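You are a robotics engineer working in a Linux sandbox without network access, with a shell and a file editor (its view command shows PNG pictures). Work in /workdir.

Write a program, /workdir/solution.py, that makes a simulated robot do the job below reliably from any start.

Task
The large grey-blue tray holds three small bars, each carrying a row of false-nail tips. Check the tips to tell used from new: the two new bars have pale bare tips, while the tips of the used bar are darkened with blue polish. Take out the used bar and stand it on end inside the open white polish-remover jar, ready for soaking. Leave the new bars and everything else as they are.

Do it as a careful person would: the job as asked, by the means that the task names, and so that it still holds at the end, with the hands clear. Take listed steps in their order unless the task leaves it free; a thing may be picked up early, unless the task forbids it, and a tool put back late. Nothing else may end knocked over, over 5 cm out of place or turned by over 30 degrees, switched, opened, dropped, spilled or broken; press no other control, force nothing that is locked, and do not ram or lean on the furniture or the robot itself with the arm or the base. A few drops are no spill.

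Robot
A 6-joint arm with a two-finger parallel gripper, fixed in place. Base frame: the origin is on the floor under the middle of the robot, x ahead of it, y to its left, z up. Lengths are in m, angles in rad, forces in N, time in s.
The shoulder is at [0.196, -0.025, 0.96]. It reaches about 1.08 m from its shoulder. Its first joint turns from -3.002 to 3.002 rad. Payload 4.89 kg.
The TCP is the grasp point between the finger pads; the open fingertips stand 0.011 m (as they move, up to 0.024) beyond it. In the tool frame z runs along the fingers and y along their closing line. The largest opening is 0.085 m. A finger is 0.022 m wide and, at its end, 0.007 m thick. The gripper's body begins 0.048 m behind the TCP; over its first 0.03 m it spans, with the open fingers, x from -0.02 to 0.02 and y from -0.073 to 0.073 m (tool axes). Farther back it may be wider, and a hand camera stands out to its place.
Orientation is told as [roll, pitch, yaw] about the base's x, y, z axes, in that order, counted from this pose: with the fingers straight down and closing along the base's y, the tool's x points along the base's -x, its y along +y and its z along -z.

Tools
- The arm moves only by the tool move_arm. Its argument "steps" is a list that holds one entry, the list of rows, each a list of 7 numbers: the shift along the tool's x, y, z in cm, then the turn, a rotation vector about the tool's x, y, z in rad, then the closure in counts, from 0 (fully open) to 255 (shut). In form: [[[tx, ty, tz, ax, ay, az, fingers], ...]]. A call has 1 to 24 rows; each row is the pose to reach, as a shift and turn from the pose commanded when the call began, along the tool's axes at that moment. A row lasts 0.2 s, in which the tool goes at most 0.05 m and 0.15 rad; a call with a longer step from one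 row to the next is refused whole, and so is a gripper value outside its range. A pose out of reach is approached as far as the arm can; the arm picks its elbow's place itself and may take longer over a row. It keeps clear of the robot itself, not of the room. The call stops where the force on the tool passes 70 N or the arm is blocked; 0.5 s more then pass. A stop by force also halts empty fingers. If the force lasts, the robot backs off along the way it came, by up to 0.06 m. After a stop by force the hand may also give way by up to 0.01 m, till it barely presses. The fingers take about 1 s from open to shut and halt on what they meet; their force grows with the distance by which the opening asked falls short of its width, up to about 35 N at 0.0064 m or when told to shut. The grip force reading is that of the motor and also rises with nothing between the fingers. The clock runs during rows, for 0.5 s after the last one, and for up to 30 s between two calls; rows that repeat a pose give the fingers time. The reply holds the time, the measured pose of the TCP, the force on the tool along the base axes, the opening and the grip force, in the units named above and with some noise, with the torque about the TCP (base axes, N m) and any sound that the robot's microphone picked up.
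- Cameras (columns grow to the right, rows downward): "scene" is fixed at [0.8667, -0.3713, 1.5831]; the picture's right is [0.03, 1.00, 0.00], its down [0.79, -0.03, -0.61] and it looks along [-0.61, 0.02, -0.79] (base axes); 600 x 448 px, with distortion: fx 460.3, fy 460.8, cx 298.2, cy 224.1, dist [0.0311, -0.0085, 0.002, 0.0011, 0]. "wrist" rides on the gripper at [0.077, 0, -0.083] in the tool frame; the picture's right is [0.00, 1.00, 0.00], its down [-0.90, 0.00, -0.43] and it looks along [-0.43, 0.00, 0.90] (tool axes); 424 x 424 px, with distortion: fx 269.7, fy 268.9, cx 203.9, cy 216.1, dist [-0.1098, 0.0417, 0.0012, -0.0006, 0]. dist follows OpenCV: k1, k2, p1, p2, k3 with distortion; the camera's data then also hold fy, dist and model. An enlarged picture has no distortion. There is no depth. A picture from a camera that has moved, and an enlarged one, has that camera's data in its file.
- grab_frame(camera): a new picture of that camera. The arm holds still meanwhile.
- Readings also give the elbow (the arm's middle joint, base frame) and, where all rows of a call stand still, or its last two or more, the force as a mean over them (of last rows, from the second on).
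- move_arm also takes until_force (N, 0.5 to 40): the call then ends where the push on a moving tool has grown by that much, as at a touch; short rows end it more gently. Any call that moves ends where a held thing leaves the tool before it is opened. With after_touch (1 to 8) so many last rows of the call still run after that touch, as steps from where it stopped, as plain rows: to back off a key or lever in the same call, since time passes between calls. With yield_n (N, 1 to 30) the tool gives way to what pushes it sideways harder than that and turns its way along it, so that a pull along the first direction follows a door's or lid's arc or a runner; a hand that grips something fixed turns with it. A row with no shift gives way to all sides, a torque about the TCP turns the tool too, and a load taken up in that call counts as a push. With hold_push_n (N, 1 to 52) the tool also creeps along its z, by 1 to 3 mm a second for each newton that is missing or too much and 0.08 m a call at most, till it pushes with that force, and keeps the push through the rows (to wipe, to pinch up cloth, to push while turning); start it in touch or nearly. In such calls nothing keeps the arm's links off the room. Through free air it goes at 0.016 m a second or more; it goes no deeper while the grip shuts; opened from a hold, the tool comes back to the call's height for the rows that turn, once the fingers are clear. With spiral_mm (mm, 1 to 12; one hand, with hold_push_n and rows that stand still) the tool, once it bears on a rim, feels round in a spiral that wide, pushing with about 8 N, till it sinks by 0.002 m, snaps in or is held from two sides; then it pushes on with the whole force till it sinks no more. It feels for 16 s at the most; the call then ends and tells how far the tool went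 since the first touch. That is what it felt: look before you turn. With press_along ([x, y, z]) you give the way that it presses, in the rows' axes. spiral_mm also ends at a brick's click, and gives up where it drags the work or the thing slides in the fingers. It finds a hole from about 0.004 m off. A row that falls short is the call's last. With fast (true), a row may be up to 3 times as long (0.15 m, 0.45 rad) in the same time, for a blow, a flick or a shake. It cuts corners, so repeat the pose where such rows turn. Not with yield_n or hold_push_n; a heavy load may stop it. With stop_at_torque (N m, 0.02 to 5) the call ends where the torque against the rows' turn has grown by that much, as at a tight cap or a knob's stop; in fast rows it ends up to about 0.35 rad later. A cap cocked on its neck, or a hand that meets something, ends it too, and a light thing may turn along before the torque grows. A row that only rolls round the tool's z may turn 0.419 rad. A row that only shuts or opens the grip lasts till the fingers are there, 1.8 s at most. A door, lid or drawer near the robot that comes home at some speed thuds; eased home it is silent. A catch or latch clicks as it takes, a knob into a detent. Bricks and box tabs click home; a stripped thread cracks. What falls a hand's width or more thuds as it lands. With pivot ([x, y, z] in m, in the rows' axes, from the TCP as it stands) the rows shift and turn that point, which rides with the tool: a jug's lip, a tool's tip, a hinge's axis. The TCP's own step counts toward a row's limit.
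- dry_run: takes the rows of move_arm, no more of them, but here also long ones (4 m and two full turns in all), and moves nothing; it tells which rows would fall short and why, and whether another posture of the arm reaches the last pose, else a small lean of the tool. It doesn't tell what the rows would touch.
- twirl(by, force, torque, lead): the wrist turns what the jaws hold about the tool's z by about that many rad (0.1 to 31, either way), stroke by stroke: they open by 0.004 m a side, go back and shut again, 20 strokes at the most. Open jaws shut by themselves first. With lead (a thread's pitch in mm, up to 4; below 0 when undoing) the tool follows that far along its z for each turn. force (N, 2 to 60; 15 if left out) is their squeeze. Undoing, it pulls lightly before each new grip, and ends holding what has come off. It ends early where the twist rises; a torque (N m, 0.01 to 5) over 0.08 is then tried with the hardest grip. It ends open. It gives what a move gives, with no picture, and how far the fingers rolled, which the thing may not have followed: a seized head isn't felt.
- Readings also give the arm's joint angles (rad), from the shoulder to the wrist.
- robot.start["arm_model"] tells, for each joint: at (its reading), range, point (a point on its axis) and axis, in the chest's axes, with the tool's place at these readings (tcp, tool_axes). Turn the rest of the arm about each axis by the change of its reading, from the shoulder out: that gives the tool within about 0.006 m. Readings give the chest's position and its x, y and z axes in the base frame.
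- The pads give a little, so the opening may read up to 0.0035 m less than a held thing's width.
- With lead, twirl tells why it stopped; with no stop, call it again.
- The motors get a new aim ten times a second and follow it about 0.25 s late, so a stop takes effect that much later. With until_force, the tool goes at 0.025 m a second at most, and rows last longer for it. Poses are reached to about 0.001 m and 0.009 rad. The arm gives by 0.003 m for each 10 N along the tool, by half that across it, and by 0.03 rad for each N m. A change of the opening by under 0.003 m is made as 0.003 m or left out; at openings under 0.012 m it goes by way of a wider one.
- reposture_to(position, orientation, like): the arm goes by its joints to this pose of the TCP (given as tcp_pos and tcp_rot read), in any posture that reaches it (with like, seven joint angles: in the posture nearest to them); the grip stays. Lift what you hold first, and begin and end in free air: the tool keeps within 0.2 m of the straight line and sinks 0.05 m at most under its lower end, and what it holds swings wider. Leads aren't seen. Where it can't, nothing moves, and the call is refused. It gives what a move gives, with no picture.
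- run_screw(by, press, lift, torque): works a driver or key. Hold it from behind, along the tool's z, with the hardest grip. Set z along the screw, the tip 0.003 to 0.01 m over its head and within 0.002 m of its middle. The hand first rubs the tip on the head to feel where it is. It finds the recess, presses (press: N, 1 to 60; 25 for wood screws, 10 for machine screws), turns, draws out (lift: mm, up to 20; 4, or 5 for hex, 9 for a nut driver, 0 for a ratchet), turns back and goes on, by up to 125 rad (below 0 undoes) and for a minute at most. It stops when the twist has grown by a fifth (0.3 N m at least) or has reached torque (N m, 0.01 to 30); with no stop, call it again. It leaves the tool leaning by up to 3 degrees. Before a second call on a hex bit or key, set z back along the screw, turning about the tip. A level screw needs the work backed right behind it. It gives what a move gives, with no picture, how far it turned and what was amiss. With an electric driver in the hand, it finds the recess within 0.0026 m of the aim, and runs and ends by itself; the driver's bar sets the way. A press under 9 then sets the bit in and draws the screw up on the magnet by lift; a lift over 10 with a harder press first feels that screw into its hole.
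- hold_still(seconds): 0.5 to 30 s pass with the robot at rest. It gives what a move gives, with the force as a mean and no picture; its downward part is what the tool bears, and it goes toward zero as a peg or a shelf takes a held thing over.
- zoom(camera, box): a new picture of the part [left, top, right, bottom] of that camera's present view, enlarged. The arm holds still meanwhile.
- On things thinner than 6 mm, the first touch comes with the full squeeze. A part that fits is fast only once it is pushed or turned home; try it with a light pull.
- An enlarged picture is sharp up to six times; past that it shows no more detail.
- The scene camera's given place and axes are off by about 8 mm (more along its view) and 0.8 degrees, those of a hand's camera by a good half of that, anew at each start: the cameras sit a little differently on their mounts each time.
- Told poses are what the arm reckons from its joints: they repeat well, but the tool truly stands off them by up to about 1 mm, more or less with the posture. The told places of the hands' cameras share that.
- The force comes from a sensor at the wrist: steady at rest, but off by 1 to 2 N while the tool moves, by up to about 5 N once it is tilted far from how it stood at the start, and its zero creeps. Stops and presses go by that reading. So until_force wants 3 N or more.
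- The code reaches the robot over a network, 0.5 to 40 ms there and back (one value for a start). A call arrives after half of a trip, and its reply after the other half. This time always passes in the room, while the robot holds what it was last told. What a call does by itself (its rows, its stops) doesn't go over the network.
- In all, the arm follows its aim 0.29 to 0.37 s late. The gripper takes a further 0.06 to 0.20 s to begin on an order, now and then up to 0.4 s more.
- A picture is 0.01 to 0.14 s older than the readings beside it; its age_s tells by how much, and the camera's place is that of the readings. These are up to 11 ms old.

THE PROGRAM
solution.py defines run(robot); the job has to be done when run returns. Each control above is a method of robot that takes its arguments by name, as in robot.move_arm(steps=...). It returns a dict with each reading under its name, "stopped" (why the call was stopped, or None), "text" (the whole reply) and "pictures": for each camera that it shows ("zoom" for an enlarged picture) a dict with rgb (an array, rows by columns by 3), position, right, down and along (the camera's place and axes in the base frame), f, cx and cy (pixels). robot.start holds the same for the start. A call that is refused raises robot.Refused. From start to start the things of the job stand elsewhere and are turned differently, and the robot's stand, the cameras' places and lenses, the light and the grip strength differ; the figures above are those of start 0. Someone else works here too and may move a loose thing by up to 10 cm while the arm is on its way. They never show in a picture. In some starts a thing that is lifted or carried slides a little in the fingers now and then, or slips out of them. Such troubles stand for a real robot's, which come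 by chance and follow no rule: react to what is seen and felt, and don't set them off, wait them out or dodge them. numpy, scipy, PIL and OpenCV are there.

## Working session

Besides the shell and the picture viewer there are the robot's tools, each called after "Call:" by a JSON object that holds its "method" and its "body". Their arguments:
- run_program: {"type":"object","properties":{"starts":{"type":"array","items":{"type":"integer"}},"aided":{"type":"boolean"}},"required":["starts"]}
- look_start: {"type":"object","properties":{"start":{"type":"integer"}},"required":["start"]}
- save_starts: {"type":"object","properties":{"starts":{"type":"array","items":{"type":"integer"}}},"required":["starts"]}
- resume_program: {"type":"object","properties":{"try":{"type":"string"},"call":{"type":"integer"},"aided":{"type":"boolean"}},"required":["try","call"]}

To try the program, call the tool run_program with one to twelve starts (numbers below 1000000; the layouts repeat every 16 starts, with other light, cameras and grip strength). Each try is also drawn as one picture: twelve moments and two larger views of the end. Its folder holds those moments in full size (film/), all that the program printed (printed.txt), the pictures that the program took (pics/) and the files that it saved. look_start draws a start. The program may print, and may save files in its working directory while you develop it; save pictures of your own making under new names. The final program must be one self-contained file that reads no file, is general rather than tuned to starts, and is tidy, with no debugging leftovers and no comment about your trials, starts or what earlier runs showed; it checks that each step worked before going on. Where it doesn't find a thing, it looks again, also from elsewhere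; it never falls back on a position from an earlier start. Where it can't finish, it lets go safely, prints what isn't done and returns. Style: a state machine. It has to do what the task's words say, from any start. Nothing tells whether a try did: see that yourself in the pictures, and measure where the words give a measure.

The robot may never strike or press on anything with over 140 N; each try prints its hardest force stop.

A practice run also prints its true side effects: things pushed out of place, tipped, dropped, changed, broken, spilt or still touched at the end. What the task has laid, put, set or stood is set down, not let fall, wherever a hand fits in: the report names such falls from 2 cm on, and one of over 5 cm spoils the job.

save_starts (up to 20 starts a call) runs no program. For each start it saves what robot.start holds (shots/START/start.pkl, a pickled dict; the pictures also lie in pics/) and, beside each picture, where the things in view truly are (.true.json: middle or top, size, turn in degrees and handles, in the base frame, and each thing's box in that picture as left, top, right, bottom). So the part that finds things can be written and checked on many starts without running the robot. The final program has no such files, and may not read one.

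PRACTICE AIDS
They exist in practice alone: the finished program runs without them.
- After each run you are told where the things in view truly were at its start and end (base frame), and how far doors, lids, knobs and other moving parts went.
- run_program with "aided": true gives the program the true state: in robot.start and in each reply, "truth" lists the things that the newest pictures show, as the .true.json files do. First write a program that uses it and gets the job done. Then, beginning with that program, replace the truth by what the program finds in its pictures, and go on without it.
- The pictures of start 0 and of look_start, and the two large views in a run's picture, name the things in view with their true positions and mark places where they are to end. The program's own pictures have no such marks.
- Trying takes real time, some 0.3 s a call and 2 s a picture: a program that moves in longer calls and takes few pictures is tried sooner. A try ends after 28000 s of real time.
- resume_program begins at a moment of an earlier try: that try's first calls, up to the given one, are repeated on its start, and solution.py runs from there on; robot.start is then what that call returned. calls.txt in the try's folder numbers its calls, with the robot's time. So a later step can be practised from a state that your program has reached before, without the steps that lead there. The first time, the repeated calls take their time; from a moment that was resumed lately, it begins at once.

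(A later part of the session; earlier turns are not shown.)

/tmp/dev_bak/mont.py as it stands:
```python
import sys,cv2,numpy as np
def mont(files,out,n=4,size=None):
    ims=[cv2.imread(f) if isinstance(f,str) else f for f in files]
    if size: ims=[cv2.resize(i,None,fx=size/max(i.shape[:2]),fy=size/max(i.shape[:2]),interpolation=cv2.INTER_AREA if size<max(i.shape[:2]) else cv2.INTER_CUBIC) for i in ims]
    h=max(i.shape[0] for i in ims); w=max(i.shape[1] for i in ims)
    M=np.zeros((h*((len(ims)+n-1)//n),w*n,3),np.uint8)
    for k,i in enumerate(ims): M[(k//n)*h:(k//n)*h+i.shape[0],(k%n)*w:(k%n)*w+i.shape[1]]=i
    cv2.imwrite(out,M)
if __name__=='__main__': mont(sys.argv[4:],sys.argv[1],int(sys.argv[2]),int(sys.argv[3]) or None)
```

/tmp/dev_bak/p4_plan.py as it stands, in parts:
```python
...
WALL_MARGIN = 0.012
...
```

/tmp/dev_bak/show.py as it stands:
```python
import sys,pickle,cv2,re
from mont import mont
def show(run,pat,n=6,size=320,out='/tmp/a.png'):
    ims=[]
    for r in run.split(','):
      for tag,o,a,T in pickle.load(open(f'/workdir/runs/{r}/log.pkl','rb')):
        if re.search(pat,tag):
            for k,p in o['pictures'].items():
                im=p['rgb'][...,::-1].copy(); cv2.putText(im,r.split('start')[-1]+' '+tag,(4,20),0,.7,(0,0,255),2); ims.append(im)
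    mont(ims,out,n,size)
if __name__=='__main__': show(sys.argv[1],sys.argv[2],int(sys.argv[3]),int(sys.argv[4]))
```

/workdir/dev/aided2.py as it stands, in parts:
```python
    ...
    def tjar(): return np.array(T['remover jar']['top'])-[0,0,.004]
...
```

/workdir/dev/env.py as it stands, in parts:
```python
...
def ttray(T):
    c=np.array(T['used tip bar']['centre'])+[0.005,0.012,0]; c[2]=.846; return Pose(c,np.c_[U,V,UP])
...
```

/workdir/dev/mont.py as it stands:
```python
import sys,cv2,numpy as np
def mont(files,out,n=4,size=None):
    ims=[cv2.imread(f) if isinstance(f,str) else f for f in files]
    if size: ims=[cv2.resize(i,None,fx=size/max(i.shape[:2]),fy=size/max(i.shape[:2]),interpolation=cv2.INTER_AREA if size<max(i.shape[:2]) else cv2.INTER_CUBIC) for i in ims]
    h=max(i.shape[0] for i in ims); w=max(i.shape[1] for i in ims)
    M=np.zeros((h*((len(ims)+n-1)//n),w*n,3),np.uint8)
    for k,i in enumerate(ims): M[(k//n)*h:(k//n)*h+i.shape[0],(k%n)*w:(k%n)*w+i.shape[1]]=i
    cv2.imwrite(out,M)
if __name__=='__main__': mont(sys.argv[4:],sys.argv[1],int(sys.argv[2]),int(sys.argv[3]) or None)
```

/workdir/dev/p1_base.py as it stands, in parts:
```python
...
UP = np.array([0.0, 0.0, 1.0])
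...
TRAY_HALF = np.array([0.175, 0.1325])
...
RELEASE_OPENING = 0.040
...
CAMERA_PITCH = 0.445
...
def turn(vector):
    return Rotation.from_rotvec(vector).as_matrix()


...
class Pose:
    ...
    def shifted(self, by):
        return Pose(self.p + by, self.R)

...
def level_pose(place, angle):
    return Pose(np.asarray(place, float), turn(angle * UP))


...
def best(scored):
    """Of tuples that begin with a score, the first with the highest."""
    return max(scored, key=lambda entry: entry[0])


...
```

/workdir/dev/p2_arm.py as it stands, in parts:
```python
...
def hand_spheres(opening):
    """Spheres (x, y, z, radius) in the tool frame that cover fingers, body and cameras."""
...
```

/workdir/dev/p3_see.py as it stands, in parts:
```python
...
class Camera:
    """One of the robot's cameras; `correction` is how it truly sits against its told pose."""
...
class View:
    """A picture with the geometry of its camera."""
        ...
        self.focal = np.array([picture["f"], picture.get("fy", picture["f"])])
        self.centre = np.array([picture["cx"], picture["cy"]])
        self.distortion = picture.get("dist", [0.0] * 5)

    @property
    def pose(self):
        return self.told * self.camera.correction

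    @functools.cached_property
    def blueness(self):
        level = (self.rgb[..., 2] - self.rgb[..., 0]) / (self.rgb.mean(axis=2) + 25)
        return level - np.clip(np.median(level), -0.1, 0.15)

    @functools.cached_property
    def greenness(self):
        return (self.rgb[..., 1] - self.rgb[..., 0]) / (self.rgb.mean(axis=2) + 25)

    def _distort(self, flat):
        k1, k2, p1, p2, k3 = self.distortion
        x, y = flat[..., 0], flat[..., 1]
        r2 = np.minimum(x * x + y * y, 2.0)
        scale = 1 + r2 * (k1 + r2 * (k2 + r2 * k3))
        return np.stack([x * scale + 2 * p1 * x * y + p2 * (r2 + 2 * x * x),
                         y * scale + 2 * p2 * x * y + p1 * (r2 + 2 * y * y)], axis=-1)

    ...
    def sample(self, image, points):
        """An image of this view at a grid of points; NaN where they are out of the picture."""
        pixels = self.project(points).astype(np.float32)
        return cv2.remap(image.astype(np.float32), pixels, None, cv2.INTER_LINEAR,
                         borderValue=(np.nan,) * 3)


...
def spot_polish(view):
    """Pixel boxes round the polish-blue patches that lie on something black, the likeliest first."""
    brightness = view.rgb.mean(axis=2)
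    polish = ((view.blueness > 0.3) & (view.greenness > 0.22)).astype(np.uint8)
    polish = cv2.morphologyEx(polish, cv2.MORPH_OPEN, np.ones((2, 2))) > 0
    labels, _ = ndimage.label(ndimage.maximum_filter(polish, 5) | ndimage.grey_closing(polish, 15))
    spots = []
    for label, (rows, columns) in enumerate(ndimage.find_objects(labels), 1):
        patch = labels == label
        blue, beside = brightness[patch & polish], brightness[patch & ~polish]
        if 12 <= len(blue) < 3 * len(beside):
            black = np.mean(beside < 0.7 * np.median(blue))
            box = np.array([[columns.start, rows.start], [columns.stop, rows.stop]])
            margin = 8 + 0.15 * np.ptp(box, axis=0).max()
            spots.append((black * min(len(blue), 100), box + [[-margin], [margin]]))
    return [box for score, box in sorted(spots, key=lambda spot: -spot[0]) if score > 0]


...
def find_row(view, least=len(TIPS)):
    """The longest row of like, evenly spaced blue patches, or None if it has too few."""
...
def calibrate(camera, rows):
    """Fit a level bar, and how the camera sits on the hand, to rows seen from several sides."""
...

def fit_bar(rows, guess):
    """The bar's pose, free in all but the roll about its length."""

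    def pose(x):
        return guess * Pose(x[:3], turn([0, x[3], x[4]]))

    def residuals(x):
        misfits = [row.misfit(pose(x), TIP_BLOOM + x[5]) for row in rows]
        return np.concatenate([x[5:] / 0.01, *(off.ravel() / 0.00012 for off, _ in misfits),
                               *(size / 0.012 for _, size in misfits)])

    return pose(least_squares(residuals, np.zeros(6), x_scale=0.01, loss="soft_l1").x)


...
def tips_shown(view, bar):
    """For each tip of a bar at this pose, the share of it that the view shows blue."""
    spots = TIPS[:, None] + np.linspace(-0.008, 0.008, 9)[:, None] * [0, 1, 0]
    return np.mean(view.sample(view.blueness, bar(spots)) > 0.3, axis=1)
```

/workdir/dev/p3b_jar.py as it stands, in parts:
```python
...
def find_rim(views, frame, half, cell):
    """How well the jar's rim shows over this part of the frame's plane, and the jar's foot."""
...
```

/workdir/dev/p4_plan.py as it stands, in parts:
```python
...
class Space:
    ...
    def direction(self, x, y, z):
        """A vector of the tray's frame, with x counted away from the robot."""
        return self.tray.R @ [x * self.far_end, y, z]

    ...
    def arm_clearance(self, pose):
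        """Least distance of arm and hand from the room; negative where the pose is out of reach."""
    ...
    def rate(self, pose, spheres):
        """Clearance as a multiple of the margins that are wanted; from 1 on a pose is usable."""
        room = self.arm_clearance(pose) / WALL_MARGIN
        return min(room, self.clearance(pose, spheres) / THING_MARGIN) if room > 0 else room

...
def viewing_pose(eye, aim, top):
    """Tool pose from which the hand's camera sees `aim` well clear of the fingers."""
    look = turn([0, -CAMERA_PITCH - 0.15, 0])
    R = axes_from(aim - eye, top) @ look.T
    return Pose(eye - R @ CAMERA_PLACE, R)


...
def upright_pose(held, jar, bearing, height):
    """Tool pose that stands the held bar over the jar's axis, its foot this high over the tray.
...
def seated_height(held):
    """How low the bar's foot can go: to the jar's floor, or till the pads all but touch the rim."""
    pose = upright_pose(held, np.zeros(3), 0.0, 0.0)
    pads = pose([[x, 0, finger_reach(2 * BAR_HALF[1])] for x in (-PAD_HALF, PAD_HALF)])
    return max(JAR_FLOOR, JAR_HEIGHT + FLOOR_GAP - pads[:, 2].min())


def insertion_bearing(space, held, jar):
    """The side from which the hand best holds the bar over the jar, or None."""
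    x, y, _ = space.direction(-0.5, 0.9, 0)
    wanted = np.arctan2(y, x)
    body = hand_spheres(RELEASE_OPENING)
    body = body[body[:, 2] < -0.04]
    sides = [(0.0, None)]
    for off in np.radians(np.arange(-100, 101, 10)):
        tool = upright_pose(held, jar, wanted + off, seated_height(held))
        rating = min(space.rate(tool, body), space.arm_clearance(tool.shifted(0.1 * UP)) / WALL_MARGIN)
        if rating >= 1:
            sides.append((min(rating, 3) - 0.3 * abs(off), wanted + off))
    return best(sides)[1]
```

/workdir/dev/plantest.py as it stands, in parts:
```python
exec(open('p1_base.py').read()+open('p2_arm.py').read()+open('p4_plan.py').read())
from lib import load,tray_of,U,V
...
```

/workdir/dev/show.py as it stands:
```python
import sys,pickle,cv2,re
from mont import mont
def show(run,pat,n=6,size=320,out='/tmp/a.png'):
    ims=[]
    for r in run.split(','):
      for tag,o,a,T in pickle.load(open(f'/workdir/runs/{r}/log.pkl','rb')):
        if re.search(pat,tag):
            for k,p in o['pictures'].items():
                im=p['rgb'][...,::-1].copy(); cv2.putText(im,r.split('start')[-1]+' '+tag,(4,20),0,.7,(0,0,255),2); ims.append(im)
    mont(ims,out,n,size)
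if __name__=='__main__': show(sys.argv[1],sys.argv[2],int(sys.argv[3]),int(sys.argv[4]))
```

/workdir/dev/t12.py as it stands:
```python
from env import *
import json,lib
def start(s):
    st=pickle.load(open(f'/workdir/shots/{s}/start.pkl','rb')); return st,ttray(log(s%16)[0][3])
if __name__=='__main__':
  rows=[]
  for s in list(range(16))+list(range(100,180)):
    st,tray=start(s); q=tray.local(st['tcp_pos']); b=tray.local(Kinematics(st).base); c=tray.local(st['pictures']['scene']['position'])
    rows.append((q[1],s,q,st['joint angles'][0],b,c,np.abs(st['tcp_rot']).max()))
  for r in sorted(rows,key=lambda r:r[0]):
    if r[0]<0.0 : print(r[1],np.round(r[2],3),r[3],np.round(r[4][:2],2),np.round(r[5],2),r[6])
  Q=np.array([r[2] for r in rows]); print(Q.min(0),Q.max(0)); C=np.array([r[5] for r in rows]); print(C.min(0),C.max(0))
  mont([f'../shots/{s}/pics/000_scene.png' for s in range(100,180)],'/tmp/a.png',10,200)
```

```bash
cd /workdir/dev
python3 - <<'EOF'
s=open('p4_plan.py').read()
s=s.replace("look = turn([0, -CAMERA_PITCH - 0.15, 0])","look = turn([0, 0.15 - CAMERA_PITCH, 0])")
i=s.index('def insertion_bearing')
s=s[:i]+'''def rate_insertion(space, held, jar, bearing):
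    tool = upright_pose(held, jar, bearing, seated_height(held))
    body = hand_spheres(RELEASE_OPENING)
    return min(space.rate(tool, body[body[:, 2] < -0.04]),
               space.arm_clearance(tool.shifted(0.1 * UP)) / WALL_MARGIN)


def insertion_bearing(space, held, jar):
    """The side from which the hand best holds the bar over the jar, or None."""
    x, y, _ = space.direction(-0.5, 0.9, 0)
    sides = [(0.0, None)]
    for off in np.radians(np.arange(-100, 101, 10)):
        rating = rate_insertion(space, held, jar, np.arctan2(y, x) + off)
        if rating >= 1:
            sides.append((min(rating, 3) - 0.3 * abs(off), np.arctan2(y, x) + off))
    return best(sides)[1]
'''
open('p4_plan.py','w').write(s)
s=open('p3_see.py').read()
s=s.replace('''    def _distort(self, flat):''','''    @functools.cached_property
    def polish(self):
        return (self.blueness > 0.3) & (self.greenness > 0.22)

    def _distort(self, flat):''')
s=s.replace('''    polish = ((view.blueness > 0.3) & (view.greenness > 0.22)).astype(np.uint8)
    polish = cv2.morphologyEx(polish, cv2''','''    polish = cv2.morphologyEx(view.polish.astype(np.uint8), cv2''')
s=s.replace("np.mean(view.sample(view.blueness, bar(spots)) > 0.3, axis=1)","np.mean(view.sample(view.polish, bar(spots)) > 0.5, axis=1)")
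s=s.replace('''def fit_bar(rows, guess):
    """The bar's pose, free in all but the roll about its length."""

    def pose(x):
        return guess * Pose(x[:3], turn([0, x[3], x[4]]))
''','''def fit_bar(rows, guess, in_plane=False):
    """The bar's pose, free in all but the roll about its length or only in its own plane."""

    def pose(x):
        return guess * (level_pose([x[0], x[1], 0], x[4]) if in_plane
                        else Pose(x[:3], turn([0, x[3], x[4]])))
''')
open('p3_see.py','w').write(s)
EOF
python3 t23.py
cat > t24.py <<'EOF'
from t12 import *
for s in range(16):
    L=log(s); cam=Camera(None,'w'); rows=[]
    for tag,o,a,T in L[1:]:
        if tag in('view0bar','view1bar','view2bar','view3bar'):
            r=find_row(View(pic(o),cam))
            if r: rows.append(r)
    bar=calibrate(cam,rows); tray=ttray(L[0][3]); tray.p[2]=bar.p[2]-.006; out=[]
    for tag,o,a,T in L[1:]:
        if tag in('up','hover','upjar','hoverjar','above','end','endjar'):
            v=View(pic(o),cam); j=tjar(T); j[2]=tray.p[2]
            if tag.endswith('jar'):
                sc,q=find_rim([v],Pose(j,tray.R),(.012,.012),.0004)
                out.append('%s %.2f(%.1f)'%(tag,sc,1e3*np.linalg.norm(q-j)))
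            else:
                sc,q=find_rim([v],tray,TRAY_HALF-.04,.001)
                out.append('%s %.2f(%.0f)'%(tag,sc,1e3*np.linalg.norm(q-j)))
    print(s,*out)
EOF
python3 t24.py
```

```text
[-0.  0.  0.] 4.906503169075164e-17
0 [0.6 0.4 0.7] dis 0.23 | [9 9 9 9 9] 1.00 0.89 0.89 0.36 0.71 | [9 9 9 9 9] 1.00 0.89 0.87 0.87 0.89 IN [0 0 0 0 7]
1 [ 0.3  0.7 -0.3] dis 0.29 | [9 9 9 9 9] 1.00 0.89 0.89 0.67 0.82 IN [0 0 0 0 6]
2 [ 0.6  0.4 -0.4] dis 0.32 | [9 9 9 9 9] 1.00 0.89 0.89 0.58 0.82 IN [0 0 0 0 5]
3 [0.5 0.  0.9] dis 0.22 | [9 9 9 9 9] 1.00 0.89 0.89 0.76 0.96 IN [0 0 0 0 6]
4 [ 0.1  0.4 -0.1] dis 0.33 | [9 9 9 9 9] 1.00 0.98 0.89 0.69 0.91 | [9 9 9 9 9] 1.00 0.91 0.89 0.84 0.89 IN [0 0 0 0 5]
5 [-1.2 -0.4 -0.8] dis 0.28 | [0 1 2 4 0] 0.16 0.07 0.22 0.00 0.24 | [9 9 9 7 7] 0.91 0.80 0.80 0.73 0.80 | [9 9 9 9 9] 1.00 0.89 0.89 0.16 1.00 IN [0 0 0 0 8]
6 [ 0.4 -0.1  0.7] dis 0.27 | [9 9 9 9 9] 1.00 0.89 0.89 0.67 0.93 IN [9 8 7 9 9]
7 [-0.4  0.5 -1.3] dis 0.22 | [9 9 9 9 9] 1.00 0.89 0.84 0.84 0.78 | [9 9 9 9 9] 1.00 0.93 0.87 0.49 0.91 | [9 9 9 9 7] 0.96 0.91 0.78 0.87 0.89 IN [0 0 0 0 6]
8 [-0.9 -1.  -0.5] dis 0.34 | [9 9 0 0 3] 0.47 0.38 0.42 0.11 0.64 | [9 9 9 7 6] 0.89 0.80 0.76 0.78 0.78 | [9 9 9 9 9] 1.00 0.82 0.98 0.24 0.98 IN [0 0 0 0 6]
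9 [ 0.3  0.7 -0.5] dis 0.28 | [9 9 9 9 9] 1.00 0.93 0.84 0.36 0.80 | [9 9 9 9 9] 1.00 0.98 0.80 0.87 0.91 IN [0 0 0 0 6]
10 [-0.1  0.3 -0.2] dis 0.30 | [9 9 9 9 9] 1.00 0.89 0.89 0.76 0.96 | [9 9 9 9 9] 1.00 0.89 0.89 0.58 0.98 IN [0 0 0 0 7]
11 [-1.1  0.8  0.3] dis 0.37 | [9 9 9 9 9] 1.00 0.96 0.82 0.82 0.89 IN [0 0 0 0 6]
12 [-0.3 -0.3  0.4] dis 0.24 | [9 9 9 9 9] 1.00 0.89 0.89 0.73 0.91 IN [0 0 0 0 5]
13 [0.2 0.6 1.1] dis 0.14 | [9 9 9 9 9] 1.00 0.96 0.78 0.29 0.84 | [9 9 9 9 9] 1.00 0.96 0.80 0.82 0.87 IN [0 0 0 0 6]
14 [-0.   0.7 -1. ] dis 0.37 | [9 9 9 7 7] 0.91 0.80 0.80 0.82 0.51 | [9 9 9 9 8] 0.98 0.87 0.84 0.98 0.18 | [9 9 9 9 7] 0.96 0.84 0.82 0.87 0.87 IN [0 0 0 0 7]
15 [-0.3 -0.2 -1. ] dis 0.20 | [9 9 9 9 9] 1.00 0.91 0.89 0.71 0.98 IN [0 0 0 0 6]
0 above 0.09(30) above 0.50(2) up 0.32(2) upjar 0.48(1.8) hover 0.27(2) hoverjar 0.39(2.2) end 0.30(2) endjar 0.46(2.3)
1 above 0.43(1) up 0.38(2) upjar 0.47(1.7) hover 0.29(2) hoverjar 0.38(1.1) end 0.34(2) endjar 0.45(1.1)
2 above 0.43(0) up 0.34(0) upjar 0.47(0.4) hover 0.28(1) hoverjar 0.39(0.6) end 0.32(1) endjar 0.46(0.6)
3 above 0.47(1) up 0.41(3) upjar 0.50(2.0) hover 0.34(3) hoverjar 0.40(2.5) end 0.38(1) endjar 0.47(2.0)
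4 above 0.44(2) above 0.42(0) up 0.40(1) upjar 0.47(1.1) hover 0.33(1) hoverjar 0.39(0.9) end 0.37(1) endjar 0.47(1.4)
5 above 0.18(22) above 0.13(32) above 0.50(2) up 0.46(1) upjar 0.55(1.2) hover 0.40(1) hoverjar 0.45(0.8) end 0.47(1) endjar 0.56(0.8)
6 above 0.53(1) up 0.39(2) upjar 0.48(1.3) hover 0.34(2) hoverjar 0.42(1.6) end 0.04(222) endjar 0.00(55.4)
7 above 0.09(2) above 0.08(104) above 0.09(197) up 0.33(2) upjar 0.47(2.0) hover 0.24(2) hoverjar 0.35(1.4) end 0.34(2) endjar 0.46(1.7)
8 above 0.46(2) above 0.41(0) above 0.41(2) up 0.38(2) upjar 0.45(2.8) hover 0.35(2) hoverjar 0.38(2.4) end 0.38(3) endjar 0.45(2.8)
9 above 0.12(37) above 0.57(1) up 0.41(0) upjar 0.47(0.8) hover 0.36(0) hoverjar 0.42(0.6) end 0.40(0) endjar 0.46(0.6)
10 above 0.51(1) above 0.50(1) up 0.39(1) upjar 0.52(0.8) hover 0.35(1) hoverjar 0.41(1.2) end 0.42(1) endjar 0.52(0.8)
11 above 0.46(1) up 0.41(1) upjar 0.48(1.3) hover 0.40(1) hoverjar 0.44(1.1) end 0.40(1) endjar 0.46(0.9)
12 above 0.45(1) up 0.40(1) upjar 0.45(0.4) hover 0.35(1) hoverjar 0.40(0.9) end 0.39(1) endjar 0.45(0.4)
13 above 0.14(2) above 0.59(1) up 0.42(2) upjar 0.50(2.0) hover 0.37(3) hoverjar 0.42(2.5) end 0.43(2) endjar 0.49(2.2)
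14 above 0.58(2) above 0.55(2) above 0.55(2) up 0.36(2) upjar 0.46(1.6) hover 0.33(2) hoverjar 0.42(1.3) end 0.35(2) endjar 0.45(1.6)
15 above 0.44(1) up 0.38(2) upjar 0.49(1.3) hover 0.34(1) hoverjar 0.41(1.4) end 0.40(2) endjar 0.48(1.3)
```

```bash
cd /workdir/dev; cut -c1-220 ../runs/009_start6/dbg.txt | tail -12; cat ../runs/009_start6/printed.txt; ls ../runs/009_start6; python3 show.py 009_start6 '^(up|hover|half|in|released|end)$' 6 320
```

```text
above open 0.0385 stop None bar [ 0.005 -0.012  0.009] intool [-0.031  0.     0.124] 45.0 0 [0.092, 0.026, 0.018] jar [-0.085  0.008]
near open 0.0385 stop None bar [ 0.005 -0.012  0.009] intool [ 0.019 -0.     0.055] 45.0 0 [0.092, 0.026, 0.018] jar [-0.085  0.008]
at open 0.0385 stop None bar [ 0.005 -0.012  0.009] intool [ 0.028 -0.     0.043] 45.0 0 [0.092, 0.026, 0.018] jar [-0.085  0.008]
shut open 0.0260 stop None bar [ 0.005 -0.012  0.009] intool [ 0.028 -0.     0.043] 45.0 0 [0.092, 0.026, 0.018] jar [-0.085  0.008]
lift open 0.0260 stop None bar [ 0.005 -0.012  0.049] intool [ 0.028 -0.001  0.043] 45.0 0 [0.092, 0.026, 0.018] jar [-0.085  0.008]
lift2 open 0.0260 stop None bar [ 0.005 -0.012  0.189] intool [ 0.028 -0.     0.043] 45.0 0 [0.092, 0.026, 0.018] jar [-0.085  0.008]
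up open 0.0260 stop None bar [-0.084  0.006  0.158] intool [0.028 0.    0.049] 78.0 96 [0.092, 0.026, 0.018] jar [-0.085  0.008]
hover open 0.0260 stop None bar [-0.083  0.006  0.133] intool [0.028 0.    0.049] 78.0 96 [0.092, 0.026, 0.018] jar [-0.085  0.008]
half open 0.0260 stop stopped in row 5: the force on the tool changed by as much as was aske bar [-0.084  0.008  0.125] intool [ 0.028 -0.     0.049] 75.0 96 [0.092, 0.026, 0.018] jar [-0.085  0.008]
in open 0.0260 stop stopped in row 3: the force on the tool changed by as much as was aske bar [-0.085  0.007  0.125] intool [ 0.028 -0.001  0.049] 75.0 96 [0.092, 0.026, 0.018] jar [-0.085  0.008]
released open 0.0400 stop None bar [-0.342  0.189 -0.836] intool [ 0.97  -0.147  0.386] 88.0 174 [0.092, 0.026, 0.018] jar [-0.084  0.009]
end open 0.0400 stop None bar [-0.34   0.19  -0.837] intool [ 1.052 -0.146  0.475] 88.0 180 [0.092, 0.026, 0.018] jar [-0.084  0.009]
slid [0.001  0.0044 0.0031]
calls.txt
dbg.txt
film
film.png
log.pkl
pics
printed.txt
solution.py
```

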